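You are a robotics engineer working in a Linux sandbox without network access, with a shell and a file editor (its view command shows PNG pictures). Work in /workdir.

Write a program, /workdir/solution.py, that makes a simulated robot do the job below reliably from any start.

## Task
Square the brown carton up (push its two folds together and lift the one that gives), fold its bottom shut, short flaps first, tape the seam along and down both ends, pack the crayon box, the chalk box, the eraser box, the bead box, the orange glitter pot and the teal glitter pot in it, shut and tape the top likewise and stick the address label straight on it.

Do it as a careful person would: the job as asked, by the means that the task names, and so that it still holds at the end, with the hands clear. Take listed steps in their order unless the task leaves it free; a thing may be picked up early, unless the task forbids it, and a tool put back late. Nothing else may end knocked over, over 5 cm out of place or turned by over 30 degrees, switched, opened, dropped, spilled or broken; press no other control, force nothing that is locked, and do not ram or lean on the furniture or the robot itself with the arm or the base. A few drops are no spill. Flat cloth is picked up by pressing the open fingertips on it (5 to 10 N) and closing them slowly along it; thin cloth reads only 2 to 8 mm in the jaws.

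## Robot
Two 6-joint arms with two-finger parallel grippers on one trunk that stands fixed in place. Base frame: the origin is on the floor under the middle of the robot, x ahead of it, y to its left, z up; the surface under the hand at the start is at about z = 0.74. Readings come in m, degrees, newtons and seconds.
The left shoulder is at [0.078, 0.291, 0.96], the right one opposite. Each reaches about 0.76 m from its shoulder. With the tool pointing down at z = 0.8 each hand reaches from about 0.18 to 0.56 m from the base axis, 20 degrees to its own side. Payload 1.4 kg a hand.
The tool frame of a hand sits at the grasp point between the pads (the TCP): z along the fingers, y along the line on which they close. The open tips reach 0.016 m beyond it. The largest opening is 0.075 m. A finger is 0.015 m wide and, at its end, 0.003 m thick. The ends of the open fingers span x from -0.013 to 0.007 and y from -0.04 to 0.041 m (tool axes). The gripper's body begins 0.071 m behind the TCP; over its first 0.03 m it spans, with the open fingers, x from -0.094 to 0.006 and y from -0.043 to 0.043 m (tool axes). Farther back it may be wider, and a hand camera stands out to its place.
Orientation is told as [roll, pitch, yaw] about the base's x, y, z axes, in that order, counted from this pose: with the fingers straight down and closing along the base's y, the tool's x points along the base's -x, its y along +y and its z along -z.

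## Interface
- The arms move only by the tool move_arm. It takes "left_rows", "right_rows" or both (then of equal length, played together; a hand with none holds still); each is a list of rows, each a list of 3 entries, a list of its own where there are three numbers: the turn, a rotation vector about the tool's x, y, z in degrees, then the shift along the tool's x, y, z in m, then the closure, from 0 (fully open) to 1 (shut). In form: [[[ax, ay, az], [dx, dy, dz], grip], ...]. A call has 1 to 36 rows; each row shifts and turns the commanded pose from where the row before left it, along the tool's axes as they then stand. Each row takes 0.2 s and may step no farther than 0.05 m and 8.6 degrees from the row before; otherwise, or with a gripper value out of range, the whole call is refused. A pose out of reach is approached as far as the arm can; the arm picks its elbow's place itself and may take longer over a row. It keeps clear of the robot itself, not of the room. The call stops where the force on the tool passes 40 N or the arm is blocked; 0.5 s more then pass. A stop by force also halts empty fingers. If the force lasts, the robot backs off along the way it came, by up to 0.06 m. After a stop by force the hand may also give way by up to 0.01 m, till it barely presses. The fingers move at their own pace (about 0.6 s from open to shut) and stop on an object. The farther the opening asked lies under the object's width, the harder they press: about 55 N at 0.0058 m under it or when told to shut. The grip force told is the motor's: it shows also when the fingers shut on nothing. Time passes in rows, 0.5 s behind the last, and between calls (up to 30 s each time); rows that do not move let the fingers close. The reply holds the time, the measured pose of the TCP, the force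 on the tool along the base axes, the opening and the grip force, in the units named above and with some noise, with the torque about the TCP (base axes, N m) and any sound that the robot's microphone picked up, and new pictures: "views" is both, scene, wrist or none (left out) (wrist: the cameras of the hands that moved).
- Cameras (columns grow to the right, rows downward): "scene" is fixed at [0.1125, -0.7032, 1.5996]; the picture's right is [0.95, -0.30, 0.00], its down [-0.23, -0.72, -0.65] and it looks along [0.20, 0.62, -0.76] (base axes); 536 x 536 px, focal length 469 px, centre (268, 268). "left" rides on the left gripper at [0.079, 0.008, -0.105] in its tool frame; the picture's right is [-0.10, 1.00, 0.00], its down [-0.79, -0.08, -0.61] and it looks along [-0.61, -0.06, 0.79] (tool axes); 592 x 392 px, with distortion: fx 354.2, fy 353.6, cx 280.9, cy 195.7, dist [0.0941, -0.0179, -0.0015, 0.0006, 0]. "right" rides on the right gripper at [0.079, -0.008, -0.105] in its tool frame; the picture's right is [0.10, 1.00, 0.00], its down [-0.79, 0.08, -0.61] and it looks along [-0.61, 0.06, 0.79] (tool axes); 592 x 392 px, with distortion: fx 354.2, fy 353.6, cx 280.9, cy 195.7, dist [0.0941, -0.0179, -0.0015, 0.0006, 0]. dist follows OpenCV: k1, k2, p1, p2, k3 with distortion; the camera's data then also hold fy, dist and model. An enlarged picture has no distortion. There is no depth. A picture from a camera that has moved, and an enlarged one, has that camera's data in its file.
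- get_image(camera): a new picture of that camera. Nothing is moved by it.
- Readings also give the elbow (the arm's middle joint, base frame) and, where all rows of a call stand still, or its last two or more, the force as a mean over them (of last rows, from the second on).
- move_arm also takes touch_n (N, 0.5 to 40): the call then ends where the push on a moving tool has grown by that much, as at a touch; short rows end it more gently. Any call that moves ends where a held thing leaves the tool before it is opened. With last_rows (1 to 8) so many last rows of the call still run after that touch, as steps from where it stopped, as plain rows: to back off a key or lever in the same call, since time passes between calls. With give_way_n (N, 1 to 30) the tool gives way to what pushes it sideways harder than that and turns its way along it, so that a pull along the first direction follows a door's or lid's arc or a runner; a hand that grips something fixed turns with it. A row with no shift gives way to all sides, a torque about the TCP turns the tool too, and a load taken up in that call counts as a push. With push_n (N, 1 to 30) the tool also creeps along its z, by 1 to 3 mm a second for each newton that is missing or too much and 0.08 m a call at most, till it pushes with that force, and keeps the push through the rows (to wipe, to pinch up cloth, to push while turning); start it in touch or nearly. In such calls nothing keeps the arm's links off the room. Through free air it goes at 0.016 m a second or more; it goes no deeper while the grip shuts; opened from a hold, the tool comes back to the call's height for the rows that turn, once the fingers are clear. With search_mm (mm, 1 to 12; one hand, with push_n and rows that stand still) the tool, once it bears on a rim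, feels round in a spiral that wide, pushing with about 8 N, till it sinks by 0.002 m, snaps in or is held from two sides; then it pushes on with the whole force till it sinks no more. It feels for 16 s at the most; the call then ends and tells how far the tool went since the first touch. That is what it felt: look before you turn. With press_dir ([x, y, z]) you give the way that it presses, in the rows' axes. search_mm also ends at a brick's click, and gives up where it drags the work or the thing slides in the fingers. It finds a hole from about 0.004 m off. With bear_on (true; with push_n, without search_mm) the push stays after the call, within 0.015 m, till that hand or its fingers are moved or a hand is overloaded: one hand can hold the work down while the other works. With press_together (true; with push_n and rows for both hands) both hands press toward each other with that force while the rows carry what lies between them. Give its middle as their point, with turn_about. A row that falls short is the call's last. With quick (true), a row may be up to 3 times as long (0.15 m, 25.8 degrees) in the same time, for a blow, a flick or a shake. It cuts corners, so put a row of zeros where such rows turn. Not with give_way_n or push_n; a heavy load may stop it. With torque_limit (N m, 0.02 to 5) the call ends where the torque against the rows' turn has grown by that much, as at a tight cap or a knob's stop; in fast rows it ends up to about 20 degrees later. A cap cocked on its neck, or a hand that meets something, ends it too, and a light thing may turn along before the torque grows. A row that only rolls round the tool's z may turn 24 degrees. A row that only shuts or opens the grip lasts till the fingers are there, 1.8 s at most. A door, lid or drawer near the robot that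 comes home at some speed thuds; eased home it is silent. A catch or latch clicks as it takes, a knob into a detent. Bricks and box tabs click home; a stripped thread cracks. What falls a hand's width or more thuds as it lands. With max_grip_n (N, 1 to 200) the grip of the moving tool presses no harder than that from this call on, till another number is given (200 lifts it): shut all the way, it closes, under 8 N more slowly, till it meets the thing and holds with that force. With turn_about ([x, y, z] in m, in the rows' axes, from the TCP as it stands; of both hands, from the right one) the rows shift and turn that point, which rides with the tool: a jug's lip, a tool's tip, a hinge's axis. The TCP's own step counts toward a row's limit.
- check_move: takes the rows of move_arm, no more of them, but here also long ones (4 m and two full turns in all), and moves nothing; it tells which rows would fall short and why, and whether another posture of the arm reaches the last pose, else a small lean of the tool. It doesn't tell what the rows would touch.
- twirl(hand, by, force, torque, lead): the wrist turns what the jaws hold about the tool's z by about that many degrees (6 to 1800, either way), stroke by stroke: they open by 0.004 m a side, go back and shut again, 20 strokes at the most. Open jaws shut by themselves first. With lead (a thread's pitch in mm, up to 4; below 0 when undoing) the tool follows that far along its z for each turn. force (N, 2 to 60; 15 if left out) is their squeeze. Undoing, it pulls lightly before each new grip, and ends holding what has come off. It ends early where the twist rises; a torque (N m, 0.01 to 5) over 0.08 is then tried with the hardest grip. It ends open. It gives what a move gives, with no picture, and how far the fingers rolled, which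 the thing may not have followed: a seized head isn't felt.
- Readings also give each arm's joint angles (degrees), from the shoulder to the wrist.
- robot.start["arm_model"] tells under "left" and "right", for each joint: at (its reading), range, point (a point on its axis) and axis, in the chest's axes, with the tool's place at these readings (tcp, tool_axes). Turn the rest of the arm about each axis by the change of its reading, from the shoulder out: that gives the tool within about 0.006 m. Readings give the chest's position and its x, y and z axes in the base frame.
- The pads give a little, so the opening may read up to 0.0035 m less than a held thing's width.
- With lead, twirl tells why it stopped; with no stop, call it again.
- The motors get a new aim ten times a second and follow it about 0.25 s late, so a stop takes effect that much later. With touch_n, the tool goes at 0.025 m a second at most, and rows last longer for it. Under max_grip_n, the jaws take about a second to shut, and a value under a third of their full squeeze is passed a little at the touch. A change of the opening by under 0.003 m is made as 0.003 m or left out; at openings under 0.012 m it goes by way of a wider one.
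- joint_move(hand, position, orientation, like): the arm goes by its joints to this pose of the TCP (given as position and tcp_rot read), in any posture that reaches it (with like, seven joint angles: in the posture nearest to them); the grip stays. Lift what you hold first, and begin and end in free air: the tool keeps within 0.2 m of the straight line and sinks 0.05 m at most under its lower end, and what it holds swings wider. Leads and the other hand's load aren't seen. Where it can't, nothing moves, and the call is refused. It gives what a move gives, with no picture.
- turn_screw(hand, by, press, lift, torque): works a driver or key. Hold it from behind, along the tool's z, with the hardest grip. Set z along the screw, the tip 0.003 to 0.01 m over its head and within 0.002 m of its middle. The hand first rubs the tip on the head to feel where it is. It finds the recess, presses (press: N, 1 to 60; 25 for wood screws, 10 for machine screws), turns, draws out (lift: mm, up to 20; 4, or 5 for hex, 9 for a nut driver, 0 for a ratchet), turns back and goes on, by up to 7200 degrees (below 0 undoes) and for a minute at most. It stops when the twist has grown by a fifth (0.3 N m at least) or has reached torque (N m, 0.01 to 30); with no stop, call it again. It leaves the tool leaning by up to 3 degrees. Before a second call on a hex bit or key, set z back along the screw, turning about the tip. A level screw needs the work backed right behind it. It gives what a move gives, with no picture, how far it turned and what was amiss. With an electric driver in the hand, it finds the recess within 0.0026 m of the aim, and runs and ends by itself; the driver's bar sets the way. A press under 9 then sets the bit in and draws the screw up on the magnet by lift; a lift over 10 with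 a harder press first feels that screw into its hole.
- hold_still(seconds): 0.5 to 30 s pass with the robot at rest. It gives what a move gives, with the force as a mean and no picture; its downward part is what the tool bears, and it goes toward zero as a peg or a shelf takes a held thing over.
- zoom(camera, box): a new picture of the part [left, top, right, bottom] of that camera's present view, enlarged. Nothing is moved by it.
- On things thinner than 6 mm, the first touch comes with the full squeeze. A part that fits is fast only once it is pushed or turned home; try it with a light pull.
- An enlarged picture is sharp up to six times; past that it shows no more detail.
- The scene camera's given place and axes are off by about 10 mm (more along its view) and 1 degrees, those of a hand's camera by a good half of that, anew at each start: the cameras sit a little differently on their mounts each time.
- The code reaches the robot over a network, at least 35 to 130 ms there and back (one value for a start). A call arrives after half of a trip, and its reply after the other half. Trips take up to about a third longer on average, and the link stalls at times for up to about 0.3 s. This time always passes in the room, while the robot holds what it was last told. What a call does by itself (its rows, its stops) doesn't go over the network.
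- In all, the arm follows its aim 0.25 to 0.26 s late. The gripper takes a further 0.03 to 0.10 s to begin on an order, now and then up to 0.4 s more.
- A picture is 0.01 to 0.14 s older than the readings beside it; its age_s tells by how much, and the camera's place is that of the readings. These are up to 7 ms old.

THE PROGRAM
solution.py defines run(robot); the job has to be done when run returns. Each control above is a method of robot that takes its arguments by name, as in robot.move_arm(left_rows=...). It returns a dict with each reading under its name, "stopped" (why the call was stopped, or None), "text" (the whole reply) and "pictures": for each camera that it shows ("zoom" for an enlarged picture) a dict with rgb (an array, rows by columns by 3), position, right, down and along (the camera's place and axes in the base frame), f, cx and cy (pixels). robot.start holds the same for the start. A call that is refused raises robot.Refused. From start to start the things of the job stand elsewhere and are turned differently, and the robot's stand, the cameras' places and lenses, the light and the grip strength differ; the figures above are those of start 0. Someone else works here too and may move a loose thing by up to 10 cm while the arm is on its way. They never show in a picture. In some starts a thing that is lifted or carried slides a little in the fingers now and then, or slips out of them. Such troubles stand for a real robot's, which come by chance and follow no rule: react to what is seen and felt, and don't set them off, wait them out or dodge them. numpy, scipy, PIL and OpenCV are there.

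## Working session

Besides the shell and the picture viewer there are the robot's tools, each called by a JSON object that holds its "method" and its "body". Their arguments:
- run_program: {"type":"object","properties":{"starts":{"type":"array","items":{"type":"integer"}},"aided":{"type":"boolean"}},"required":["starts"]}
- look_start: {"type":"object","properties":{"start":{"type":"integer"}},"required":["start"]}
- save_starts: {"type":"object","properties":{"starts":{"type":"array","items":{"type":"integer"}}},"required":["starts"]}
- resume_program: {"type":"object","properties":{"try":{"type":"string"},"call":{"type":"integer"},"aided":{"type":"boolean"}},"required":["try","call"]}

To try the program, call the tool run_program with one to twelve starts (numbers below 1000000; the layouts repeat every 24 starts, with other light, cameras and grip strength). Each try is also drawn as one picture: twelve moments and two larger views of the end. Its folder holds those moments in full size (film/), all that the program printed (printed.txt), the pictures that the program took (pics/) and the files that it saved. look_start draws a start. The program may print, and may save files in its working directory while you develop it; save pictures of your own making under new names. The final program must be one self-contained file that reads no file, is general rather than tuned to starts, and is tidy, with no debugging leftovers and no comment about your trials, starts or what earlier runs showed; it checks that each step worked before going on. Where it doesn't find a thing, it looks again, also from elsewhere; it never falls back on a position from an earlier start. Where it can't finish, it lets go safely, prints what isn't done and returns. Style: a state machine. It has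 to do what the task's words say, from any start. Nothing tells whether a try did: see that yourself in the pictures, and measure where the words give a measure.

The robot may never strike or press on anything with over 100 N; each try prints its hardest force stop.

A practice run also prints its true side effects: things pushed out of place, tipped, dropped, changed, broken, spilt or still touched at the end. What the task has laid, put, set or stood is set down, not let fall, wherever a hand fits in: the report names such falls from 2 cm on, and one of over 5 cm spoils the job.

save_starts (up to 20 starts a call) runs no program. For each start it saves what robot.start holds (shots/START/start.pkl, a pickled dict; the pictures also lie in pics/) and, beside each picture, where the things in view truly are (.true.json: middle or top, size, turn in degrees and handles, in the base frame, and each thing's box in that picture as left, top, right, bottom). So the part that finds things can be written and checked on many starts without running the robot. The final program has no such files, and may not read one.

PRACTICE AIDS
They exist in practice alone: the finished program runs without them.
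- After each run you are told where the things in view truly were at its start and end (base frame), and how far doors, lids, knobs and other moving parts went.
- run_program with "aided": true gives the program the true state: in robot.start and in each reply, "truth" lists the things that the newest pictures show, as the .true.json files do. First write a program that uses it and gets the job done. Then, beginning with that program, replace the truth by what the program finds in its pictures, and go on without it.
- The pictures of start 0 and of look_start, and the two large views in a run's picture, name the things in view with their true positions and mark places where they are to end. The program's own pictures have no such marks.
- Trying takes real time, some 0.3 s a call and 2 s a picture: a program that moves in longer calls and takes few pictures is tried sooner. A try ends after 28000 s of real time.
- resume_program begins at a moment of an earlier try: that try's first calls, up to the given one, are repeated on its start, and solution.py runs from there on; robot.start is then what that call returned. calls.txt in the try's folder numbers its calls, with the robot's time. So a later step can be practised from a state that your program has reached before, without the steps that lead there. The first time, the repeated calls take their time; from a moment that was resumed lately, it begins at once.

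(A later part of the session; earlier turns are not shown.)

```bash
cd /workdir/runs/011_start12; cut -c1-210 log.txt; python3 ../../dev/mont.py ../../tmp/m.png 3 0.7 s*push.jpg s*_6.jpg s*_15.jpg s*_25.jpg s*_60.jpg s*released.jpg
cat > ../../dev/fitk.py <<'EOF'
import sys,pickle; sys.path.insert(0,'/workdir/tmp')
from lib import *
np.set_printoptions(precision=2,suppress=True,linewidth=200)
rec=pickle.load(open(sys.argv[1],'rb'))
T=[];S=[]
for h,q,s,f,t,ja in rec:
    p,R,_,_=chain(h,q); J=np.zeros((6,6))
    for k in range(6):
        d=np.zeros(6); d[k]=.01; p2,R2,_,_=chain(h,q+d)
        J[:3,k]=(p2-p)[0]/np.radians(.01); J[3:,k]=rotvec(R2[0]@R[0].T)/.01
    tau=-J.T@np.r_[f,t]; T.append(tau); S.append(np.radians(s))
T=np.array(T);S=np.array(S)
for k in range(6):
    A=np.c_[S[:,k],np.ones(len(S))]; c=np.linalg.lstsq(A,T[:,k],rcond=None)[0]; print(k+1,c,np.std(A@c-T[:,k]).round(3))
EOF
python3 ../../dev/fitk.py rec.pkl
```

```text
up [0.1, 0.4, 2.2] [0.5, -0.3, 2.1]
#77 t115 up l tip[0.393 0.327 0.862] e[-1 -1  2] r[0 0 0] s[ 0.1  1.5  0.6 -1.1 -0.7  0.8] w0.0 | r tip[ 0.392 -0.072  0.86 ] e[-2  1  0] r[0 0 0] s[-0.   1.6 -0.  -0.2 -1.1  0.4] w0.0
near [-2.1, 0.9, -2.9] [-3.7, -1.2, 2.0]
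#82 t121 near l tip[0.395 0.319 0.756] e[ 1 -1  1] r[0 0 0] s[ 0.4 -0.9 -1.3  1.  -0.8 -1. ] w0.0 | r tip[ 0.395 -0.069  0.754] e[ 1  0 -1] r[0 0 0] s[ 0.2  1.4 -1.3  1.5 -1.1  0.3] w0.0
down [0.7, -0.3, 2.3] [-1.2, -0.6, 2.7]
#84 t123 down l tip[0.396 0.319 0.745] e[ 2 -1  3] r[0 0 0] s[ 0.3  1.3  0.6 -1.2 -0.7 -0.9] w0.0 | r tip[ 0.399 -0.066  0.745] e[5 3 3] r[ 1 -1  0] s[ 0.2  1.7 -0.  -0.5 -0.6  0.5] w0.0
at [2.2, 0.6, 0.9] [-3.4, -2.3, 2.5]
#86 t125 at l tip[0.392 0.313 0.743] e[-1  1  1] r[0 0 0] s[ 0.6  0.4  0.9 -1.3 -0.7  1.1] w0.0 | r tip[ 0.398 -0.054  0.743] e[3 1 1] r[ 1  0 -1] s[ 0.4  1.6 -0.7 -0.4  0.6  0.3] w0.0
push [4.0, 6.4, 0.7] [-4.7, -10.4, 6.5]
#88 t128 push l tip[0.392 0.309 0.743] e[-1 17  1] r[2 1 0] s[ 1.6 -1.   1.5 -2.  -2.9  2.1] w0.0 | r tip[ 0.399 -0.053  0.741] e[  5 -21  -1] r[-2  0 -2] s[ 2.1  2.3 -1.5 -2.4 -0.7  1.7] w0.0
   #89 push  Kb:0 Fb:0 Lb:0 Kt:0 Ft:0 Lt:0 Kw:178 Lw:2 in [0.357, 0.203, 0.818] -89.0 
3 [4.9, 6.0, 1.0] [2.9, -5.1, -1.8]
#91 t130 3 l tip[0.392 0.309 0.743] e[-1 16  1] r[2 0 0] s[ 1.6 -0.9  1.3 -1.8 -3.   2.1] w0.0 | r tip[ 0.399 -0.053  0.741] e[  5 -23  -9] r[-4  0 -2] s[ 1.9 -1.2 -1.4 -0.  -2.   1.3] w0.0
   #92 3  Kb:0 Fb:0 Lb:0 Kt:0 Ft:0 Lt:0 Kw:178 Lw:2 in [0.357, 0.203, 0.818] -90.0 
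6 [5.4, 5.4, 1.2] [0.4, -4.6, -4.0]
#94 t133 6 l tip[0.392 0.309 0.743] e[-1 16  1] r[2 0 0] s[ 1.5 -0.8  1.2 -1.7 -2.9  1.9] w0.0 | r tip[ 0.392 -0.054  0.742] e[ -2 -24 -16] r[-5  1 -2] s[ 1.5 -1.9 -1.6 -0.6 -2.3  1.5] w0.0
   #95 6  Kb:0 Fb:0 Lb:0 Kt:0 Ft:0 Lt:0 Kw:178 Lw:2 in [0.355, 0.203, 0.819] -91.0 
10 [4.6, 5.8, 0.7] [-0.5, -4.6, -4.5]
#97 t135 10 l tip[0.392 0.309 0.743] e[-2 16  1] r[2 0 0] s[ 1.5 -0.8  1.1 -1.6 -3.   1.9] w0.0 | r tip[ 0.389 -0.054  0.747] e[ -5 -26 -19] r[-5  2 -1] s[ 1.5 -2.3 -1.7 -0.9 -2.3  1.6] w0.0
   #98 10  Kb:0 Fb:0 Lb:0 Kt:0 Ft:0 Lt:0 Kw:178 Lw:2 in [0.354, 0.204, 0.82] -91.0 
15 [4.3, 5.9, 0.8] [-0.8, -5.2, -3.7]
#100 t137 15 l tip[0.392 0.309 0.743] e[-2 16  1] r[2 0 0] s[ 1.5 -0.8  1.1 -1.6 -3.   1.9] w0.0 | r tip[ 0.388 -0.054  0.757] e[ -6 -28 -20] r[-5  2 -1] s[ 1.6 -2.3 -2.  -1.  -2.4  1.8] w0.0
   #101 15  Kb:0 Fb:0 Lb:0 Kt:0 Ft:0 Lt:0 Kw:178 Lw:2 in [0.354, 0.207, 0.823] -91.0 
25 [-2.6, 1.1, 0.0] [0.7, -3.7, -4.1]
#103 t140 25 l tip[0.391 0.32  0.743] e[-3 12  1] r[3 0 0] s[ 0.4  0.3 -1.1  0.7 -2.9 -0. ] w0.0 | r tip[ 0.392 -0.04   0.781] e[ -2 -21 -17] r[-5  1 -1] s[ 1.2 -2.2 -1.5 -0.4 -2.2  1.4] w0.0
   #104 25  Kb:0 Fb:0 Lb:0 Kt:0 Ft:0 Lt:0 Kw:178 Lw:2 in [0.355, 0.224, 0.829] -90.0 
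40 [-4.7, 3.8, -0.3] [0.2, -4.6, -2.7]
#106 t143 40 l tip[0.393 0.325 0.743] e[-1 18  1] r[3 0 0] s[ 0.7  0.4 -0.8  0.7 -3.4  0.5] w0.0 | r tip[ 0.389 -0.03   0.812] e[ -5 -24 -18] r[-5  2 -1] s[ 1.3 -2.  -1.9 -1.2 -2.2  1.4] w0.0
   #107 40  Kb:0 Fb:0 Lb:0 Kt:0 Ft:0 Lt:0 Kw:178 Lw:2 in [0.357, 0.237, 0.838] -91.0 
60 [-2.3, 6.5, -0.6] [-4.1, -10.1, 0.6]
#109 t146 60 l tip[0.392 0.341 0.743] e[-2 33  1] r[ 6  0 -1] s[ 1.5  0.3 -0.8  0.9 -6.2  1.4] w0.0 | r tip[ 0.393 -0.01   0.842] e[ -1 -40 -19] r[-7  2 -2] s[ 2.3  0.9 -2.6 -2.9 -3.4  2. ] w0.0
   #110 60  Fb:0 Lb:0 Rb:-0 Lt:0 Rt:-0 Kw:178 Lw:2 Rw:2 in [0.357, 0.259, 0.845] -91.0 
75 [-3.0, 8.0, -1.7] [-5.8, -15.2, 2.6]
#112 t148 75 l tip[0.392 0.354 0.743] e[-2 47  1] r[ 9  0 -1] s[ 2.1  0.3 -0.8  1.3 -8.6  2. ] w0.0 | r tip[0.398 0.009 0.863] e[  4 -54 -11] r[-9  1 -3] s[ 3.   2.3 -2.5 -5.3 -5.   2.8] w0.0
   #113 75  Fb:0 Lb:0 Rb:-0 Lt:0 Rt:-0 Kw:178 Lw:2 Rw:2 in [0.358, 0.277, 0.85] -90.0 
== mid #113 t148 wall 51
   #115 released  Fb:0 Lb:0 Rb:-0 Lt:0 Rt:-0 Kw:178 Lw:2 Rw:2 in [0.359, 0.248, 0.849] -91.0 
   #117 wait  Fb:-0 Lb:0 Rb:-0 Lt:0 Rt:-0 Kw:178 Lw:2 Rw:2 in [0.36, 0.248, 0.849] -91.0 
   #119 wait  Fb:-0 Lb:0 Rb:-0 Lt:0 Rt:-0 Kw:178 Lw:2 Rw:2 in [0.36, 0.248, 0.849] -91.0 
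end #119 t162 wall 69
1 [68.68 -0.14] 0.337
2 [21.85 -0.09] 0.917
3 [65.47  0.32] 0.504
4 [ 7.67 -0.14] 0.901
5 [11.11 -0.1 ] 0.278
6 [10.51  0.02] 0.086
```

View /workdir/tmp/m.png

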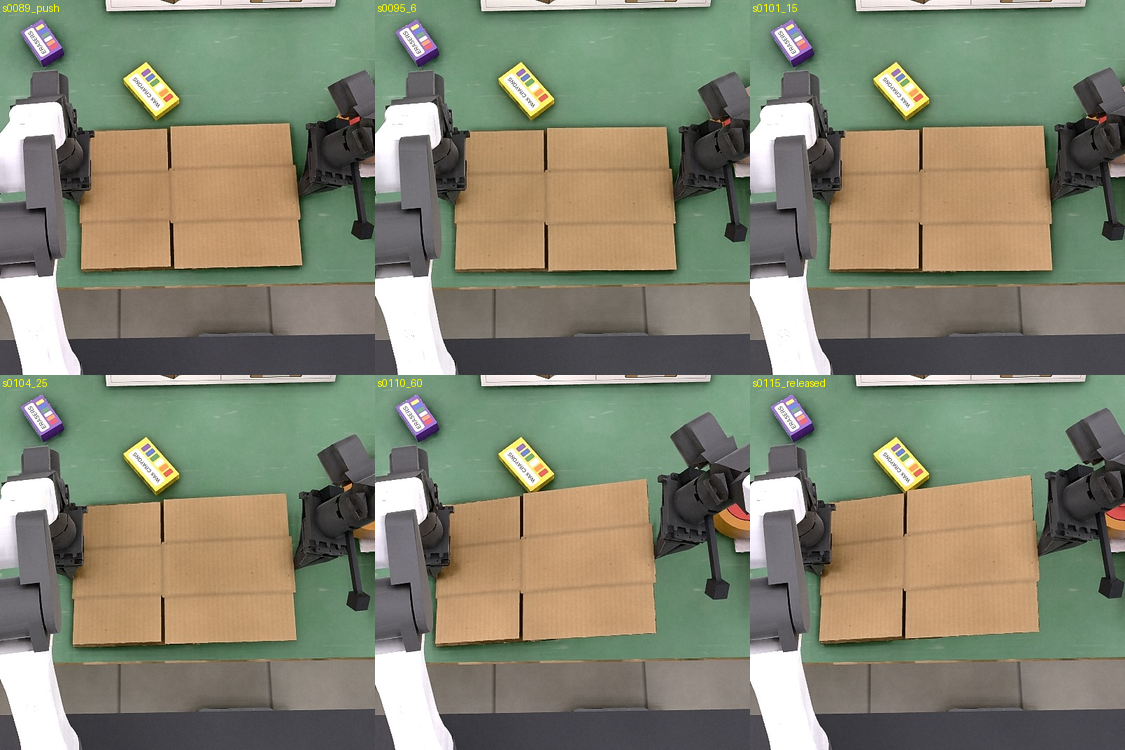

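```bash
cd /workdir; python3 - <<'EOF'
import re
p='src/b_arm.py'; s=open(p).read()
s=s.replace('''WIND_UP = vec(0.2, 0.06, 0.05, 0.09, 0.13, 0.18)
''','''WIND_UP = vec(0.2, 0.06, 0.05, 0.09, 0.13, 0.18)
STIFFNESS = np.radians(vec(80, 80, 80, 10, 10, 10))
''')
s=s.replace('''def room_in_joints(q):''','''def levers(hand, q, point):
    """Joint torques (rows) for a newton along each base axis (columns) at a point of the tool."""
    p, R, _, _ = chain(hand, q + .01 * np.vstack([np.zeros(6), np.eye(6)]))
    places = p + R @ point
    return (places[1:] - places[0]) / np.radians(.01)


def room_in_joints(q):''')
s=s.replace('''        self.lead = np.zeros(6)
        self.width''','''        self.lead = self.bias = np.zeros(6)
        self.force, self.presses_at = np.zeros(3), TIP
        self.weight, self.weight_at = 0.0, TIP
        self.width''')
s=s.replace('''        return self.aim + self.lead - self.q
''','''        return self.aim + self.lead + self.bias - self.q

    def bias_for(self, q, force):
        """How far beyond these angles the soft motors must be sent to bear the load and press."""
        if not self.weight and not force.any():
            return np.zeros(6)
        return (levers(self.hand, q, self.presses_at) @ force
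                + levers(self.hand, q, self.weight_at)[:, 2] * self.weight) / STIFFNESS

    @property
    def felt(self):
        """The force with which the hand presses, reckoned from the motors' strain."""
        per_newton = levers(self.hand, self.q, self.presses_at) / STIFFNESS[:, None]
        strain = self.strain - self.bias_for(self.q, np.zeros(3))
        return np.linalg.lstsq(per_newton / FRICTION[:, None], strain / FRICTION, rcond=None)[0]
''')
open(p,'w').write(s)
p='src/d_body.py'; s=open(p).read()
s=s.replace('''"""Run rows of (motor angles, grip) for one''','''"""Run rows of (motor angles, grip, force) for one''')
s=s.replace('''            for q, grip in list(path) + [path[-1]] * (count - len(path)):''','''            for q, grip, force in list(path) + [path[-1]] * (count - len(path)):''')
s=s.replace('''                aim, lead = q, pushed
                p, R, _, _ = chain(hand, np.clip(aim + lead, LIMITS[:, 0] + .5, LIMITS[:, 1] - .5))
                commands[hand].append((Pose(p[0], R[0]), grip, aim, lead))''','''                aim, lead, bias = q, pushed, arm.bias_for(q, force)
                p, R, _, _ = chain(hand, np.clip(aim + lead + bias, LIMITS[:, 0] + .5, LIMITS[:, 1] - .5))
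                commands[hand].append((Pose(p[0], R[0]), grip, aim, lead, bias, force))''')
s=s.replace("for pose, arm.grip, arm.aim, arm.lead in rows:","for pose, arm.grip, arm.aim, arm.lead, arm.bias, arm.force in rows:")
s=s.replace('''arm.sent, arm.aim, arm.lead = read_pose(reply, hand), arm.q, np.zeros(6)''','''arm.sent, arm.aim, arm.force = read_pose(reply, hand), arm.q, np.zeros(3)
                arm.lead = arm.bias = np.zeros(6)''')
old=s[s.index("        An entry is a pose, a grip, or both"):s.index("        return self.play(paths, **options)\n\n    def settle")]
new='''        An entry is a pose, a grip, a force to press with, or a tuple of these."""
        ways = {hand: way if isinstance(way, list) else [way]
                for hand, way in (("left", left), ("right", right)) if way is not None}
        paths = {hand: [] for hand in ways}
        now = {hand: [self.arms[hand].aimed, self.arms[hand].grip, self.arms[hand].force] for hand in ways}
        for k in range(max(len(way) for way in ways.values())):
            goals = {hand: list(now[hand]) for hand in ways}
            for hand, way in ways.items():
                entry = way[min(k, len(way) - 1)]
                for part in entry if type(entry) is tuple else [entry]:
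                    goals[hand][0 if isinstance(part, Pose) else 1 + np.ndim(part)] = part
            rows = int(max(max(norm(goals[hand][0].p - now[hand][0].p) / speed,
                               norm(rotvec(now[hand][0].R.T @ goals[hand][0].R)) / spin,
                               norm(goals[hand][2] - now[hand][2]) / 12)
                           for hand in ways) * 5 - 1e-3) + 1
            for hand, (goal, grip, force) in goals.items():
                start, _, before = now[hand]
                paths[hand] += [(self.arms[hand].angles(start.toward(goal, part)), grip,
                                 before + part * (force - before)) for part in np.arange(1, rows + 1) / rows]
            now = goals
        for hand, path in paths.items():
            if room_in_joints([row[0] for row in path]).min() < min(-3, room_in_joints(self.arms[hand].aim) - 1):
                raise Trouble(f"the {hand} arm cannot reach")
'''
s=s.replace(old,new)
s=s.replace("paths[arm.hand] = [(arm.aim, arm.grip)] * 2","paths[arm.hand] = [(arm.aim, arm.grip, arm.force)] * 2")
s=s.replace("path += [(q, arm.grip if grip is None else grip) for q in np.linspace(a, b, rows + 1)[1:]]","path += [(q, arm.grip if grip is None else grip, np.zeros(3)) for q in np.linspace(a, b, rows + 1)[1:]]")
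open(p,'w').write(s)
p='dev/devlib.py'; s=open(p).read()
s=s.replace("        if 'left_position' in robot.start: job.body.read(robot.start)","""        for a in job.body.arms.values():
            for k, v in dict(bias=np.zeros(6), force=np.zeros(3), presses_at=TIP, weight=0., weight_at=TIP).items(): a.__dict__.setdefault(k, v)
        if 'left_position' in robot.start: job.body.read(robot.start)""")
s=s.replace("""' | '.join('%s tip%s e%s r%s s%s w%.1f' % (h[0], b.arms[h].tip, np.round(1000 * (b.arms[h].tip - b.arms[h].aimed @ TIP)).astype(int), np.round(rotvec(b.arms[h].pose.R @ b.arms[h].aimed.R.T)).astype(int), np.round(b.arms[h].strain, 1), 1000*b.arms[h].width) for h in hands))""",
"""' | '.join('%s %s e%s r%s f%s w%.0f' % (h[0], ints(1000 * b.arms[h].tip), ints(1000 * (b.arms[h].tip - b.arms[h].aimed @ TIP)), ints(rotvec(b.arms[h].pose.R @ b.arms[h].aimed.R.T)), ints(b.arms[h].felt), 1000*b.arms[h].width) for h in hands))
def ints(v):
    return '(' + ','.join('%d' % round(x) for x in v) + ')'""")
s=s.replace("""b = T.get('brown carton inside', {}); c = T.get('brown carton', {})
    log('   #%d %s' % (SPY.calls, tag), s, 'in', b.get('top'), b.get('yaw'), ('F %s tilt %s' % (c.get('centre'), c.get('tilt')) if c.get('call') == SPY.calls else ''))""",
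"""b = T.get('brown carton inside', {}); c = T.get('brown carton', {})
    log('   #%d %s' % (SPY.calls, tag), s, 'in', ints(1000 * vec(*b['top'])), b.get('yaw'), ('F %s tilt %s' % (ints(1000 * vec(*c['centre'])), c.get('tilt')) if c.get('call') == SPY.calls else ''))""")
open(p,'w').write(s)
EOF
cat > dev/e9.py <<'EOF'
def experiment(job, body, state):
    F=job.flat; U=F.R[:,0]
    RL=F.R@rot(Z,90)@rot(X,-8)@DOWN; RR=F.R@rot(Z,90)@rot(X,30)@DOWN
    def L(u,z): return tip_at(F@vec(u,0,z),RL)
    def Rr(u,z): return tip_at(F@vec(u,0,z),RR)
    body.travel('left',L(-.2,.12),1); body.travel('right',Rr(.2,.12),1)
    body.move(L(-.192,.015),Rr(.197,.015)); body.settle('left','right')
    body.move(L(-.192,.002),Rr(.197,.002),speed=.04)
    body.move(L(-.184,.002),Rr(.183,.002),speed=.03); arms('at'); checkpoint('at')
    for f in [5,10,14,18,22,26,30]:
        body.move((L(-.184,.002),f*U),(Rr(.183,.002),-f*U)); arms(f); snap(f,F.p+.05*Z,.3)
        if F.local(body.right.tip)[0]-F.local(body.left.tip)[0]<.35: break
    body.move(0*U,0*U); arms('off'); snap('off',F.p+.05*Z,.3)
EOF
dev/b.sh dev/e9.py runs/008_start12/ck_0074_square.pkl
```

```text
resume: runs/008_start12/ck_0074_square.pkl
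```

{"method": "resume_program", "body": {"try": "008_start12", "call": 74, "aided": true}}

```text
start 12: the program ran to its end; ended at 122 s after 10 calls; force stops 0; side effects: mailing right is still touched; mailing left is still touched; picture: runs/012_start12/film.png
truly, at the start (base frame, m): brown carton middle [0.397, 0.204, 0.742], turned -90.0 degrees; crayon box middle [0.587, 0.189, 0.75], turned 38.0 degrees; brown carton inside top [0.357, 0.204, 0.818], turned -90.0 degrees; chalk box middle [0.353, 0.5, 0.752], turned 122.0 degrees; eraser box middle [0.683, 0.383, 0.754], turned 34.0 degrees; bead box middle [0.46, 0.548, 0.755], turned -141.0 degrees; orange glitter pot middle [0.454, 0.361, 0.761], turned 73.0 degrees; teal glitter pot middle [0.462, 0.461, 0.761], turned 142.0 degrees; address label middle [0.425, -0.325, 0.815], turned -90.0 degrees; brown carton back bottom flap middle [0.314, 0.054, 0.751], turned to 0.0 degrees (shut 90.0, open 0.0); brown carton back wall middle [0.398, 0.054, 0.751], turned to 178.0 degrees (shut 90.0, open 0.0); brown carton front bottom flap middle [0.313, 0.204, 0.742], turned to 0.0 degrees (shut 90.0, open 0.0); brown carton back top flap middle [0.482, 0.055, 0.751], turned to 0.0 degrees (shut 90.0, open 0.0); brown carton left bottom flap middle [0.317, 0.234, 0.748], turned to 0.0 degrees (shut 90.0, open 0.0); brown carton left wall middle [0.397, 0.234, 0.748], turned to 2.0 degrees (shut 90.0, open 0.0); red tape gun middle [0.464, -0.186, 0.769], turned 2.0 degrees
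truly, at the end (base frame, m): crayon box middle [0.587, 0.189, 0.75], turned 38.0 degrees; brown carton inside top [0.357, 0.202, 0.819], turned -90.0 degrees; chalk box middle [0.353, 0.5, 0.752], turned 122.0 degrees; eraser box middle [0.683, 0.383, 0.754], turned 34.0 degrees; bead box middle [0.46, 0.548, 0.755], turned -141.0 degrees; orange glitter pot middle [0.454, 0.361, 0.761], turned 73.0 degrees; teal glitter pot middle [0.462, 0.461, 0.761], turned 142.0 degrees; address label middle [0.425, -0.325, 0.815], turned -90.0 degrees; brown carton left wall middle [0.397, 0.232, 0.748], turned to 2.0 degrees (shut 90.0, open 0.0); brown carton right wall middle [0.398, 0.022, 0.744], turned to 2.0 degrees (shut 90.0, open 0.0); brown carton left bottom flap middle [0.317, 0.231, 0.748], turned to 0.0 degrees (shut 90.0, open 0.0); brown carton back wall middle [0.398, 0.052, 0.751], turned to 178.0 degrees (shut 90.0, open 0.0); brown carton right bottom flap middle [0.318, 0.021, 0.744], turned to -0.0 degrees (shut 90.0, open 0.0); brown carton left top flap middle [0.477, 0.233, 0.748], turned to 0.0 degrees (shut 90.0, open 0.0); brown carton front bottom flap middle [0.313, 0.201, 0.742], turned to 0.0 degrees (shut 90.0, open 0.0); brown carton back bottom flap middle [0.314, 0.051, 0.751], turned to 0.0 degrees (shut 90.0, open 0.0)
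truly, parts that move: brown carton back bottom flap turns from 90 (shut) to 0 (open) degrees: 0 at the start, 0 to 0 on the way, 0 at the end; brown carton back wall turns from 90 (shut) to 0 (open) degrees: 178 at the start, 178 to 178 on the way, 178 at the end; brown carton front bottom flap turns from 90 (shut) to 0 (open) degrees: 0 at the start, 0 to 0 on the way, 0 at the end; brown carton back top flap turns from 90 (shut) to 0 (open) degrees: 0 at the start, 0 to 0 on the way, 0 at the end; brown carton left bottom flap turns from 90 (shut) to 0 (open) degrees: 0 at the start, 0 to 0 on the way, 0 at the end; brown carton left wall turns from 90 (shut) to 0 (open) degrees: 2 at the start, 2 to 2 on the way, 2 at the end; brown carton left top flap turns from 90 (shut) to 0 (open) degrees: 0 at the start, 0 to 0 on the way, 0 at the end; brown carton front top flap turns from 90 (shut) to 0 (open) degrees: 0 at the start, 0 to 0 on the way, 0 at the end
failed:  return self.pose_at(self.q - WIND_UP * self.strain)
                                           ^^^^^^^^^^^
  File "solution.py", line 269, in strain
    return self.aim + self.lead + self.bias - self.q
                                  ^^^^^^^^^
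AttributeError: 'Arm' object has no attribute 'bias'
```

```bash
cd /workdir; cat > dev/l.sh <<'EOF'
#!/bin/bash
# show log of newest run and montage of its snapshots: dev/l.sh cols scale [glob...]
cd /workdir; d=$(dev/last.sh); cd $d; echo $d; cut -c1-200 log.txt
c=${1:-3}; s=${2:-0.7}; shift; shift
if [ $# -gt 0 ]; then f=$(for g in "$@"; do ls s*$g*.jpg; done); else f=$(ls s*.jpg); fi
python3 /workdir/dev/mont.py /workdir/tmp/m.png $c $s $f
EOF
chmod +x dev/l.sh; dev/l.sh 4 0.55
```

```text
/workdir/runs/012_start12
#82 t121 at l (392,313,743) e(-2,2,1) r(0,0,0) f(0,-2,-5) w0 | r (396,-57,743) e(2,-2,1) r(0,0,0) f(0,3,-4) w0
== at #82 t121 wall 10
#83 t122 5 l (392,308,743) e(-2,-4,1) r(-1,0,0) f(0,-5,-4) w0 | r (397,-55,742) e(3,1,0) r(0,0,0) f(1,6,-2) w0
   #84 5  Kb:0 Fb:0 Lb:0 Kt:0 Ft:0 Lt:0 Kw:178 Lw:2 in (357,202,819) -90.0 
Traceback (most recent call last):
  File "solution.py", line 972, in run
    experiment(job, job.body, state)
    ~~~~~~~~~~^^^^^^^^^^^^^^^^^^^^^^
  File "solution.py", line 987, in experiment
    if F.local(body.right.tip)[0]-F.local(body.left.tip)[0]<.35: break
               ^^^^^^^^^^^^^^
  File "solution.py", line 295, in tip
    return self.pose @ TIP
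           ^^^^^^^^^
  File "solution.py", line 287, in pose
    return self.pose_at(self.q - WIND_UP * self.strain)
                                           ^^^^^^^^^^^
  File "solution.py", line 269, in strain
    return self.aim + self.lead + self.bias - self.q
                                  ^^^^^^^^^
AttributeError: 'Arm' object has no attribute 'bias'

end #84 t122 wall 12
```

```bash
cd /workdir; python3 - <<'EOF'
p='dev/devlib.py'; s=open(p).read()
s=s.replace("        for a in job.body.arms.values():\n","        job.body.left, job.body.right = job.body.arms['left'], job.body.arms['right']\n        for a in job.body.arms.values():\n")
s=s.replace("print('failed:', traceback.format_exc()[-300:])","print('failed:', traceback.format_exc()[-120:])")
open(p,'w').write(s)
EOF
dev/b.sh dev/e9.py runs/008_start12/ck_0074_square.pkl
```

```text
resume: runs/008_start12/ck_0074_square.pkl
```

{"method": "resume_program", "body": {"try": "008_start12", "call": 74, "aided": true}}

```text
start 12: the program ran to its end; ended at 133 s after 24 calls; force stops 0; side effects: mailing left is still touched; picture: runs/013_start12/film.png
truly, at the start (base frame, m): brown carton middle [0.397, 0.204, 0.742], turned -90.0 degrees; crayon box middle [0.587, 0.189, 0.75], turned 38.0 degrees; brown carton inside top [0.357, 0.204, 0.818], turned -90.0 degrees; chalk box middle [0.353, 0.5, 0.752], turned 122.0 degrees; eraser box middle [0.683, 0.383, 0.754], turned 34.0 degrees; bead box middle [0.46, 0.548, 0.755], turned -141.0 degrees; orange glitter pot middle [0.454, 0.361, 0.761], turned 73.0 degrees; teal glitter pot middle [0.462, 0.461, 0.761], turned 142.0 degrees; address label middle [0.425, -0.325, 0.815], turned -90.0 degrees; brown carton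 back bottom flap middle [0.314, 0.054, 0.751], turned to 0.0 degrees (shut 90.0, open 0.0); brown carton back wall middle [0.398, 0.054, 0.751], turned to 178.0 degrees (shut 90.0, open 0.0); brown carton front bottom flap middle [0.313, 0.204, 0.742], turned to 0.0 degrees (shut 90.0, open 0.0); brown carton back top flap middle [0.482, 0.055, 0.751], turned to 0.0 degrees (shut 90.0, open 0.0); brown carton left bottom flap middle [0.317, 0.234, 0.748], turned to 0.0 degrees (shut 90.0, open 0.0); brown carton left wall middle [0.397, 0.234, 0.748], turned to 2.0 degrees (shut 90.0, open 0.0); red tape gun middle [0.464, -0.186, 0.769], turned 2.0 degrees
truly, at the end (base frame, m): crayon box middle [0.587, 0.189, 0.75], turned 38.0 degrees; brown carton inside top [0.357, 0.207, 0.818], turned -89.0 degrees; chalk box middle [0.353, 0.5, 0.752], turned 122.0 degrees; eraser box middle [0.683, 0.383, 0.754], turned 34.0 degrees; bead box middle [0.46, 0.548, 0.755], turned -141.0 degrees; orange glitter pot middle [0.454, 0.361, 0.761], turned 73.0 degrees; teal glitter pot middle [0.462, 0.461, 0.761], turned 142.0 degrees; address label middle [0.425, -0.325, 0.815], turned -90.0 degrees; brown carton left wall middle [0.397, 0.237, 0.748], turned to 2.0 degrees (shut 90.0, open 0.0); brown carton right wall middle [0.399, 0.027, 0.744], turned to 2.0 degrees (shut 90.0, open 0.0); brown carton left bottom flap middle [0.317, 0.236, 0.748], turned to 0.0 degrees (shut 90.0, open 0.0); brown carton back wall middle [0.399, 0.057, 0.751], turned to 178.0 degrees (shut 90.0, open 0.0); brown carton left top flap middle [0.477, 0.238, 0.748], turned to 0.0 degrees (shut 90.0, open 0.0); brown carton right bottom flap middle [0.319, 0.026, 0.744], turned to -0.0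 degrees (shut 90.0, open 0.0); brown carton front bottom flap middle [0.313, 0.206, 0.742], turned to 0.0 degrees (shut 90.0, open 0.0); brown carton front top flap middle [0.481, 0.208, 0.742], turned to 0.0 degrees (shut 90.0, open 0.0)
truly, parts that move: brown carton back bottom flap turns from 90 (shut) to 0 (open) degrees: 0 at the start, 0 to 0 on the way, 0 at the end; brown carton back wall turns from 90 (shut) to 0 (open) degrees: 178 at the start, 178 to 178 on the way, 178 at the end; brown carton front bottom flap turns from 90 (shut) to 0 (open) degrees: 0 at the start, 0 to 0 on the way, 0 at the end; brown carton back top flap turns from 90 (shut) to 0 (open) degrees: 0 at the start, 0 to 0 on the way, 0 at the end; brown carton left bottom flap turns from 90 (shut) to 0 (open) degrees: 0 at the start, 0 to 0 on the way, 0 at the end; brown carton left wall turns from 90 (shut) to 0 (open) degrees: 2 at the start, 2 to 2 on the way, 2 at the end; brown carton left top flap turns from 90 (shut) to 0 (open) degrees: 0 at the start, 0 to 0 on the way, 0 at the end; brown carton front top flap turns from 90 (shut) to 0 (open) degrees: 0 at the start, 0 to 0 on the way, 0 at the end
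```

```bash
cd /workdir; dev/l.sh 4 0.55
```

```text
/workdir/runs/013_start12
#82 t121 at l (391,314,740) e(-3,2,-2) r(0,1,0) f(0,-2,-6) w0 | r (395,-56,744) e(1,-1,3) r(1,0,0) f(0,2,-4) w0
== at #82 t121 wall 11
#83 t122 5 l (390,314,740) e(-3,2,-2) r(0,1,0) f(0,-6,-6) w0 | r (399,-49,747) e(5,6,5) r(1,-1,0) f(0,4,-1) w0
   #84 5  Kb:0 Fb:0 Lb:0 Kt:0 Ft:0 Lt:0 Kw:178 Lw:2 in (357,207,818) -89.0 
#85 t123 10 l (390,316,740) e(-4,4,-2) r(1,1,0) f(0,-11,-6) w0 | r (400,-51,746) e(5,5,4) r(1,-1,0) f(0,9,-1) w0
   #86 10  Kb:0 Fb:0 Lb:0 Kt:0 Ft:0 Lt:0 Kw:178 Lw:2 in (357,207,818) -89.0 
#87 t125 14 l (389,317,740) e(-5,5,-2) r(1,1,0) f(0,-14,-6) w0 | r (400,-52,746) e(6,4,4) r(0,-1,0) f(0,12,0) w0
   #88 14  Kb:0 Fb:0 Lb:0 Kt:0 Ft:0 Lt:0 Kw:178 Lw:2 in (357,207,818) -89.0 
#89 t126 18 l (388,318,740) e(-5,7,-2) r(1,1,0) f(0,-18,-6) w0 | r (401,-53,745) e(7,3,3) r(0,-1,0) f(0,16,0) w0
   #90 18  Kb:0 Fb:0 Lb:0 Kt:0 Ft:0 Lt:0 Kw:178 Lw:2 in (357,207,818) -89.0 
#91 t127 22 l (388,320,740) e(-5,8,-2) r(1,1,0) f(0,-22,-6) w0 | r (401,-54,745) e(7,2,3) r(0,-2,-1) f(0,19,1) w0
   #92 22  Kb:0 Fb:0 Lb:0 Kt:0 Ft:0 Lt:0 Kw:178 Lw:2 in (357,207,818) -89.0 
#93 t128 26 l (388,322,739) e(-5,10,-3) r(2,1,0) f(0,-26,-5) w0 | r (402,-55,745) e(8,1,3) r(0,-2,-1) f(0,23,1) w0
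   #94 26  Kb:0 Fb:0 Lb:0 Kt:0 Ft:0 Lt:0 Kw:178 Lw:2 in (357,207,818) -89.0 
#95 t129 30 l (388,323,740) e(-5,11,-2) r(2,1,0) f(0,-29,-5) w0 | r (403,-56,744) e(9,0,2) r(0,-2,-1) f(0,26,2) w0
   #96 30  Kb:0 Fb:0 Lb:0 Kt:0 Ft:0 Lt:0 Kw:178 Lw:2 in (357,207,818) -89.0 
#97 t133 off l (390,312,740) e(-3,0,-2) r(0,1,0) f(0,-1,-6) w0 | r (401,-49,747) e(7,6,5) r(1,-1,0) f(0,0,-2) w0
   #98 off  Kb:0 Fb:0 Lb:0 Kt:0 Ft:0 Lt:0 Kw:178 Lw:2 in (357,207,818) -89.0 
end #98 t133 wall 36
```

```bash
cd /workdir; sed -i 's/^WIND_UP = .*/WIND_UP = 0.075/' src/b_arm.py; cat > dev/e10.py <<'EOF'
def experiment(job, body, state):
    F=job.flat; U=F.R[:,0]
    RL=F.R@rot(Z,90)@rot(X,-8)@DOWN; RR=F.R@rot(Z,90)@rot(X,30)@DOWN
    def L(u,z): return tip_at(F@vec(u,0,z),RL)
    def Rr(u,z): return tip_at(F@vec(u,0,z),RR)
    body.move((L(-.184,.002),15*U),(Rr(.183,.002),-15*U)); arms('15')
    for z in [.01,.02,.03,.04]:
        body.move(right=Rr(.181,z),speed=.03); arms(z); snap(z,F.p+.05*Z,.3)
    for f in [18,22,26,30]:
        if F.local(body.right.tip)[0]-F.local(body.left.tip)[0]<.345: break
        body.move(f*U,-f*U); arms(f); snap(f,F.p+.05*Z,.3)
    checkpoint('sq')
    body.move(0*U,0*U); arms('off'); snap('off',F.p+.05*Z,.3)
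EOF
dev/b.sh dev/e10.py runs/013_start12/ck_0082_at.pkl
```

```text
resume: runs/013_start12/ck_0082_at.pkl
```

{"method": "resume_program", "body": {"try": "013_start12", "call": 82, "aided": true}}

```text
start 12: the program ran to its end; ended at 136 s after 19 calls; force stops 0; side effects: mailing right is still touched; picture: runs/014_start12/film.png
truly, at the start (base frame, m): brown carton middle [0.397, 0.204, 0.742], turned -90.0 degrees; crayon box middle [0.587, 0.189, 0.75], turned 38.0 degrees; brown carton inside top [0.357, 0.204, 0.818], turned -90.0 degrees; chalk box middle [0.353, 0.5, 0.752], turned 122.0 degrees; eraser box middle [0.683, 0.383, 0.754], turned 34.0 degrees; bead box middle [0.46, 0.548, 0.755], turned -141.0 degrees; orange glitter pot middle [0.454, 0.361, 0.761], turned 73.0 degrees; teal glitter pot middle [0.462, 0.461, 0.761], turned 142.0 degrees; address label middle [0.425, -0.325, 0.815], turned -90.0 degrees; brown carton back bottom flap middle [0.314, 0.054, 0.751], turned to 0.0 degrees (shut 90.0, open 0.0); brown carton back wall middle [0.398, 0.054, 0.751], turned to 178.0 degrees (shut 90.0, open 0.0); brown carton front bottom flap middle [0.313, 0.204, 0.742], turned to 0.0 degrees (shut 90.0, open 0.0); brown carton back top flap middle [0.482, 0.055, 0.751], turned to 0.0 degrees (shut 90.0, open 0.0); brown carton left bottom flap middle [0.317, 0.234, 0.748], turned to 0.0 degrees (shut 90.0, open 0.0); brown carton left wall middle [0.397, 0.234, 0.748], turned to 2.0 degrees (shut 90.0, open 0.0); red tape gun middle [0.464, -0.186, 0.769], turned 2.0 degrees
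truly, at the end (base frame, m): brown carton middle [0.398, 0.175, 0.742], turned -88.0 degrees; crayon box middle [0.587, 0.189, 0.75], turned 38.0 degrees; brown carton inside top [0.358, 0.174, 0.818], turned -88.0 degrees; chalk box middle [0.353, 0.5, 0.752], turned 122.0 degrees; eraser box middle [0.683, 0.383, 0.754], turned 34.0 degrees; bead box middle [0.46, 0.548, 0.755], turned -141.0 degrees; orange glitter pot middle [0.454, 0.361, 0.761], turned 73.0 degrees; teal glitter pot middle [0.462, 0.461, 0.761], turned 142.0 degrees; address label middle [0.425, -0.325, 0.815], turned -90.0 degrees; brown carton right wall middle [0.405, 0.009, 0.787], turned to 36.5 degrees (shut 90.0, open 0.0); brown carton left wall middle [0.396, 0.221, 0.79], turned to 36.5 degrees (shut 90.0, open 0.0); brown carton right bottom flap middle [0.325, 0.006, 0.787], turned to -0.0 degrees (shut 90.0, open 0.0); brown carton left bottom flap middle [0.316, 0.218, 0.79], turned to 0.0 degrees (shut 90.0, open 0.0); brown carton back wall middle [0.403, 0.055, 0.835], turned to 143.5 degrees (shut 90.0, open 0.0); brown carton right top flap middle [0.485, 0.013, 0.787], turned to -0.0 degrees (shut 90.0, open 0.0); brown carton left top flap middle [0.476, 0.224, 0.789], turned to 1.4 degrees (shut 90.0, open 0.0)
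truly, parts that move: brown carton back bottom flap turns from 90 (shut) to 0 (open) degrees: 0 at the start, 0 to 0 on the way, 0 at the end; brown carton back wall turns from 90 (shut) to 0 (open) degrees: 178 at the start, 143.1 to 178 on the way, 143.5 at the end; brown carton front bottom flap turns from 90 (shut) to 0 (open) degrees: 0 at the start, 0 to 0 on the way, 0 at the end; brown carton back top flap turns from 90 (shut) to 0 (open) degrees: 0 at the start, 0 to 0 on the way, 0 at the end; brown carton left bottom flap turns from 90 (shut) to 0 (open) degrees: 0 at the start, 0 to 0 on the way, 0 at the end; brown carton left wall turns from 90 (shut) to 0 (open) degrees: 2 at the start, 2 to 36.9 on the way, 36.5 at the end; brown carton left top flap turns from 90 (shut) to 0 (open) degrees: 0 at the start, 0 to 1.4 on the way, 1.4 at the end; brown carton front top flap turns from 90 (shut) to 0 (open) degrees: 0 at the start, 0 to 0 on the way, 0 at the end
```

```bash
cd /workdir; dev/l.sh 4 0.55
```

```text
/workdir/runs/014_start12
#83 t123 15 l (390,313,740) e(-4,1,-2) r(0,1,0) f(0,-16,-6) w0 | r (398,-48,747) e(4,8,5) r(1,-1,0) f(0,13,0) w0
#84 t124 0.01 l (390,313,740) e(-4,1,-2) r(0,1,0) f(0,-16,-6) w0 | r (397,-47,747) e(3,6,-3) r(1,-1,0) f(-1,11,2) w0
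   #85 0.01  Kb:0 Fb:0 Lb:0 Kt:0 Ft:0 Lt:0 Kw:178 Lw:2 in (357,208,818) -89.0 
#86 t125 0.02 l (390,313,740) e(-4,1,-2) r(0,1,0) f(0,-16,-6) w0 | r (396,-48,754) e(1,6,-6) r(1,-1,0) f(-2,11,2) w0
   #87 0.02  Kb:0 Fb:0 Lb:0 Kt:0 Ft:0 Lt:0 Kw:178 Lw:2 in (357,209,820) -89.0 
#88 t126 0.03 l (390,313,740) e(-4,1,-2) r(0,1,0) f(0,-15,-6) w0 | r (396,-47,765) e(2,6,-5) r(1,-1,0) f(-1,11,3) w0
   #89 0.03  Kb:0 Fb:0 Lb:0 Kt:0 Ft:0 Lt:0 Kw:178 Lw:2 in (357,211,823) -89.0 
#90 t127 0.04 l (390,313,740) e(-4,1,-2) r(0,1,0) f(0,-15,-6) w0 | r (396,-47,775) e(2,7,-5) r(1,-1,0) f(-1,11,3) w0
   #91 0.04  Kb:0 Fb:0 Lb:0 Kt:0 Ft:0 Lt:0 Kw:178 Lw:2 in (357,213,826) -89.0 
#92 t129 18 l (389,312,740) e(-4,1,-2) r(0,1,0) f(0,-18,-6) w0 | r (394,-44,779) e(0,10,0) r(2,0,0) f(-1,13,2) w0
   #93 18  Kb:0 Fb:0 Lb:0 Rb:-0 Lt:0 Kw:166 Lw:14 in (357,207,819) -90.0 F (396,207,742) tilt 0
#94 t130 22 l (389,312,740) e(-4,1,-2) r(0,1,0) f(0,-22,-5) w0 | r (394,-44,780) e(0,10,0) r(2,0,0) f(-1,17,2) w0
   #95 22  Kb:0 Fb:0 Lb:0 Rb:-0 Lt:0 Kw:166 Lw:14 in (357,207,819) -90.0 F (396,207,742) tilt 0
#96 t131 26 l (389,313,740) e(-4,1,-2) r(0,1,0) f(0,-26,-5) w0 | r (394,-42,786) e(0,12,6) r(2,0,0) f(-1,21,2) w0
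   #97 26  Kb:0 Fb:0 Lb:0 Rb:-0 Lt:0 Kw:163 Lw:17 in (357,207,819) -90.0 F (396,207,742) tilt 0
#98 t132 30 l (389,313,740) e(-4,1,-2) r(1,1,0) f(0,-29,-5) w0 | r (394,-37,799) e(0,17,20) r(4,-1,1) f(0,25,0) w0
   #99 30  Kb:0 Fb:0 Lb:0 Rb:-0 Lt:0 Kw:156 Lw:24 in (357,206,819) -89.0 F (396,207,742) tilt 0
== sq #99 t132 wall 23
#100 t136 off l (387,288,740) e(-6,-24,-2) r(-4,1,1) f(0,4,-1) w0 | r (400,-44,799) e(7,10,19) r(2,-2,-1) f(0,-2,-1) w0
   #101 off  Kb:0 Lb:0 Rb:-0 Lt:1 Rt:-0 Kw:144 Lw:36 in (358,174,818) -88.0 F (398,175,742) tilt 0
end #101 t136 wall 29
```

View /workdir/tmp/m.png

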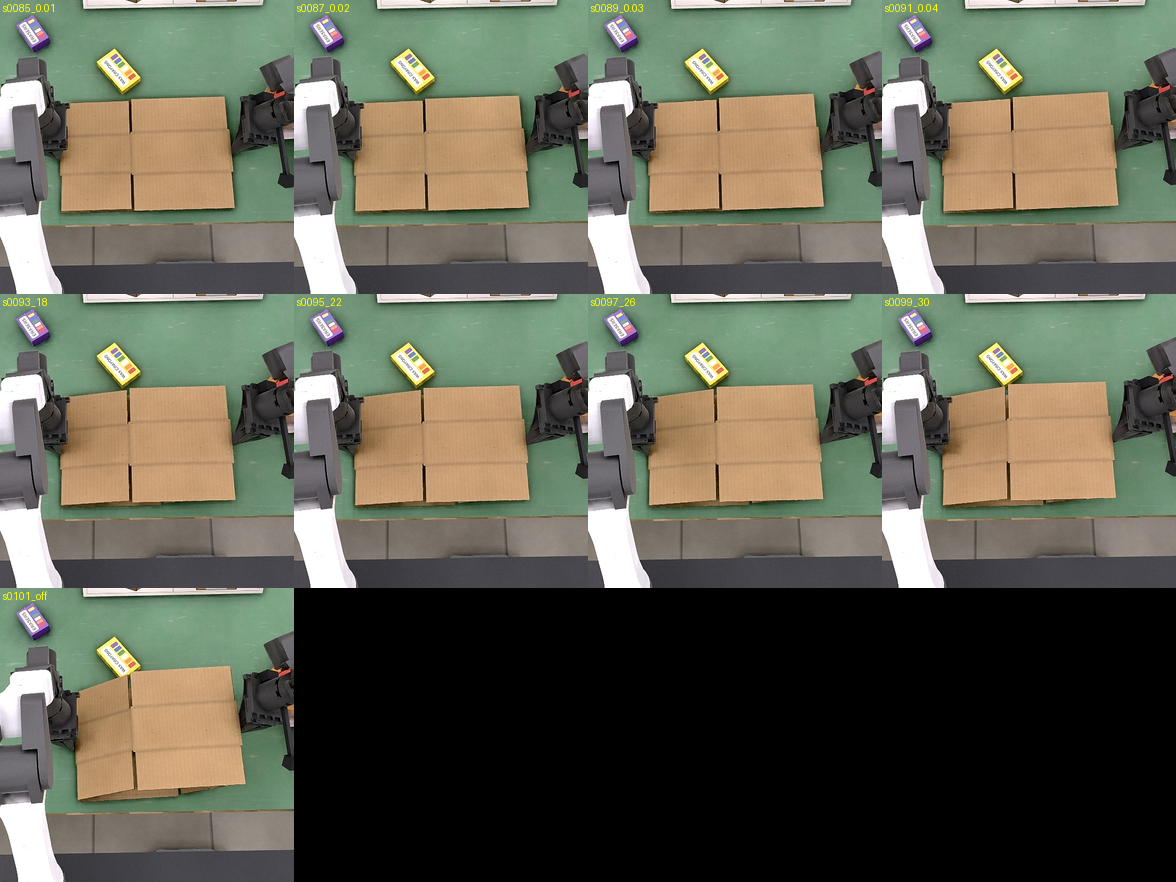

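```bash
cd /workdir
cat > dev/e11.py <<'EOF'
def experiment(job, body, state):
    F=job.flat; U=F.R[:,0]
    def L(u,z,lean=8): return tip_at(F@vec(u,0,z),F.R@rot(Z,90)@rot(X,-lean)@DOWN)
    def Rr(u,z,lean=30): return tip_at(F@vec(u,0,z),F.R@rot(Z,90)@rot(X,lean)@DOWN)
    body.move((L(-.184,.004),16*U),(Rr(.183,.002),-16*U)); arms('15')
    body.move(right=Rr(.178,.045),speed=.03); arms(); snap('pop',F.p+.05*Z,.3)
    for th,f in [(30,10),(45,6),(60,4),(75,3),(88,2)]:
        a=-.184+.065*(th-15)/75
        body.move((L(a,.004,8+27*(th-15)/75),f*U),(Rr(a+.217+.15*cos(th),.145*sin(th),30+10*th/90),-f*U),speed=.04); arms(th); snap(th,F.p+.05*Z,.3)
    checkpoint('sq')
    body.move(right=(Rr(.15,.15,40),0*U)); arms('off'); snap('off',F.p+.05*Z,.3)
    body.move(left=(L(-.15,.03,30),0*U)); arms('off'); snap('off',F.p+.05*Z,.3)
    for k in range(2):
        body.wait(10); snap('wait',F.p+.05*Z,.3)
    checkpoint('tube')
EOF
dev/b.sh dev/e11.py runs/013_start12/ck_0082_at.pkl
```

```text
resume: runs/013_start12/ck_0082_at.pkl
```

{"method": "resume_program", "body": {"try": "013_start12", "call": 82, "aided": true}}

```text
start 12: the program ran to its end; ended at 157 s after 21 calls; force stops 0; side effects: none; picture: runs/015_start12/film.png
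truly, at the start (base frame, m): brown carton middle [0.397, 0.204, 0.742], turned -90.0 degrees; crayon box middle [0.587, 0.189, 0.75], turned 38.0 degrees; brown carton inside top [0.357, 0.204, 0.818], turned -90.0 degrees; chalk box middle [0.353, 0.5, 0.752], turned 122.0 degrees; eraser box middle [0.683, 0.383, 0.754], turned 34.0 degrees; bead box middle [0.46, 0.548, 0.755], turned -141.0 degrees; orange glitter pot middle [0.454, 0.361, 0.761], turned 73.0 degrees; teal glitter pot middle [0.462, 0.461, 0.761], turned 142.0 degrees; address label middle [0.425, -0.325, 0.815], turned -90.0 degrees; brown carton back bottom flap middle [0.314, 0.054, 0.751], turned to 0.0 degrees (shut 90.0, open 0.0); brown carton back wall middle [0.398, 0.054, 0.751], turned to 178.0 degrees (shut 90.0, open 0.0); brown carton front bottom flap middle [0.313, 0.204, 0.742], turned to 0.0 degrees (shut 90.0, open 0.0); brown carton back top flap middle [0.482, 0.055, 0.751], turned to 0.0 degrees (shut 90.0, open 0.0); brown carton left bottom flap middle [0.317, 0.234, 0.748], turned to 0.0 degrees (shut 90.0, open 0.0); brown carton left wall middle [0.397, 0.234, 0.748], turned to 2.0 degrees (shut 90.0, open 0.0); red tape gun middle [0.464, -0.186, 0.769], turned 2.0 degrees
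truly, at the end (base frame, m): brown carton middle [0.395, 0.155, 0.742], turned -91.0 degrees; crayon box middle [0.587, 0.189, 0.75], turned 38.0 degrees; brown carton inside top [0.356, 0.156, 0.818], turned -91.0 degrees; chalk box middle [0.353, 0.5, 0.752], turned 122.0 degrees; eraser box middle [0.683, 0.383, 0.754], turned 34.0 degrees; bead box middle [0.46, 0.548, 0.755], turned -141.0 degrees; orange glitter pot middle [0.454, 0.361, 0.761], turned 73.0 degrees; teal glitter pot middle [0.462, 0.461, 0.761], turned 142.0 degrees; address label middle [0.425, -0.325, 0.815], turned -90.0 degrees; brown carton left wall middle [0.396, 0.195, 0.781], turned to 27.9 degrees (shut 90.0, open 0.0); brown carton back wall middle [0.394, 0.023, 0.816], turned to 152.1 degrees (shut 90.0, open 0.0); brown carton right wall middle [0.393, -0.017, 0.777], turned to 27.9 degrees (shut 90.0, open 0.0); brown carton left bottom flap middle [0.316, 0.196, 0.781], turned to 0.0 degrees (shut 90.0, open 0.0); brown carton left top flap middle [0.476, 0.194, 0.781], turned to 0.0 degrees (shut 90.0, open 0.0); brown carton back bottom flap middle [0.31, 0.024, 0.816], turned to 0.0 degrees (shut 90.0, open 0.0); brown carton back top flap middle [0.478, 0.022, 0.816], turned to 0.0 degrees (shut 90.0, open 0.0)
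truly, parts that move: brown carton back bottom flap turns from 90 (shut) to 0 (open) degrees: 0 at the start, 0 to 0 on the way, 0 at the end; brown carton back wall turns from 90 (shut) to 0 (open) degrees: 178 at the start, 93.2 to 178 on the way, 152.1 at the end; brown carton front bottom flap turns from 90 (shut) to 0 (open) degrees: 0 at the start, 0 to 0.3 on the way, 0.3 at the end; brown carton back top flap turns from 90 (shut) to 0 (open) degrees: 0 at the start, 0 to 0 on the way, 0 at the end; brown carton left bottom flap turns from 90 (shut) to 0 (open) degrees: 0 at the start, 0 to 0 on the way, 0 at the end; brown carton left wall turns from 90 (shut) to 0 (open) degrees: 2 at the start, 2 to 86.8 on the way, 27.9 at the end; brown carton right wall turns from 90 (shut) to 0 (open) degrees: 2 at the start, 2 to 86.8 on the way, 27.9 at the end; brown carton right bottom flap turns from 90 (shut) to 0 (open) degrees: -0 at the start, -0 to -0 on the way, -0 at the end
```

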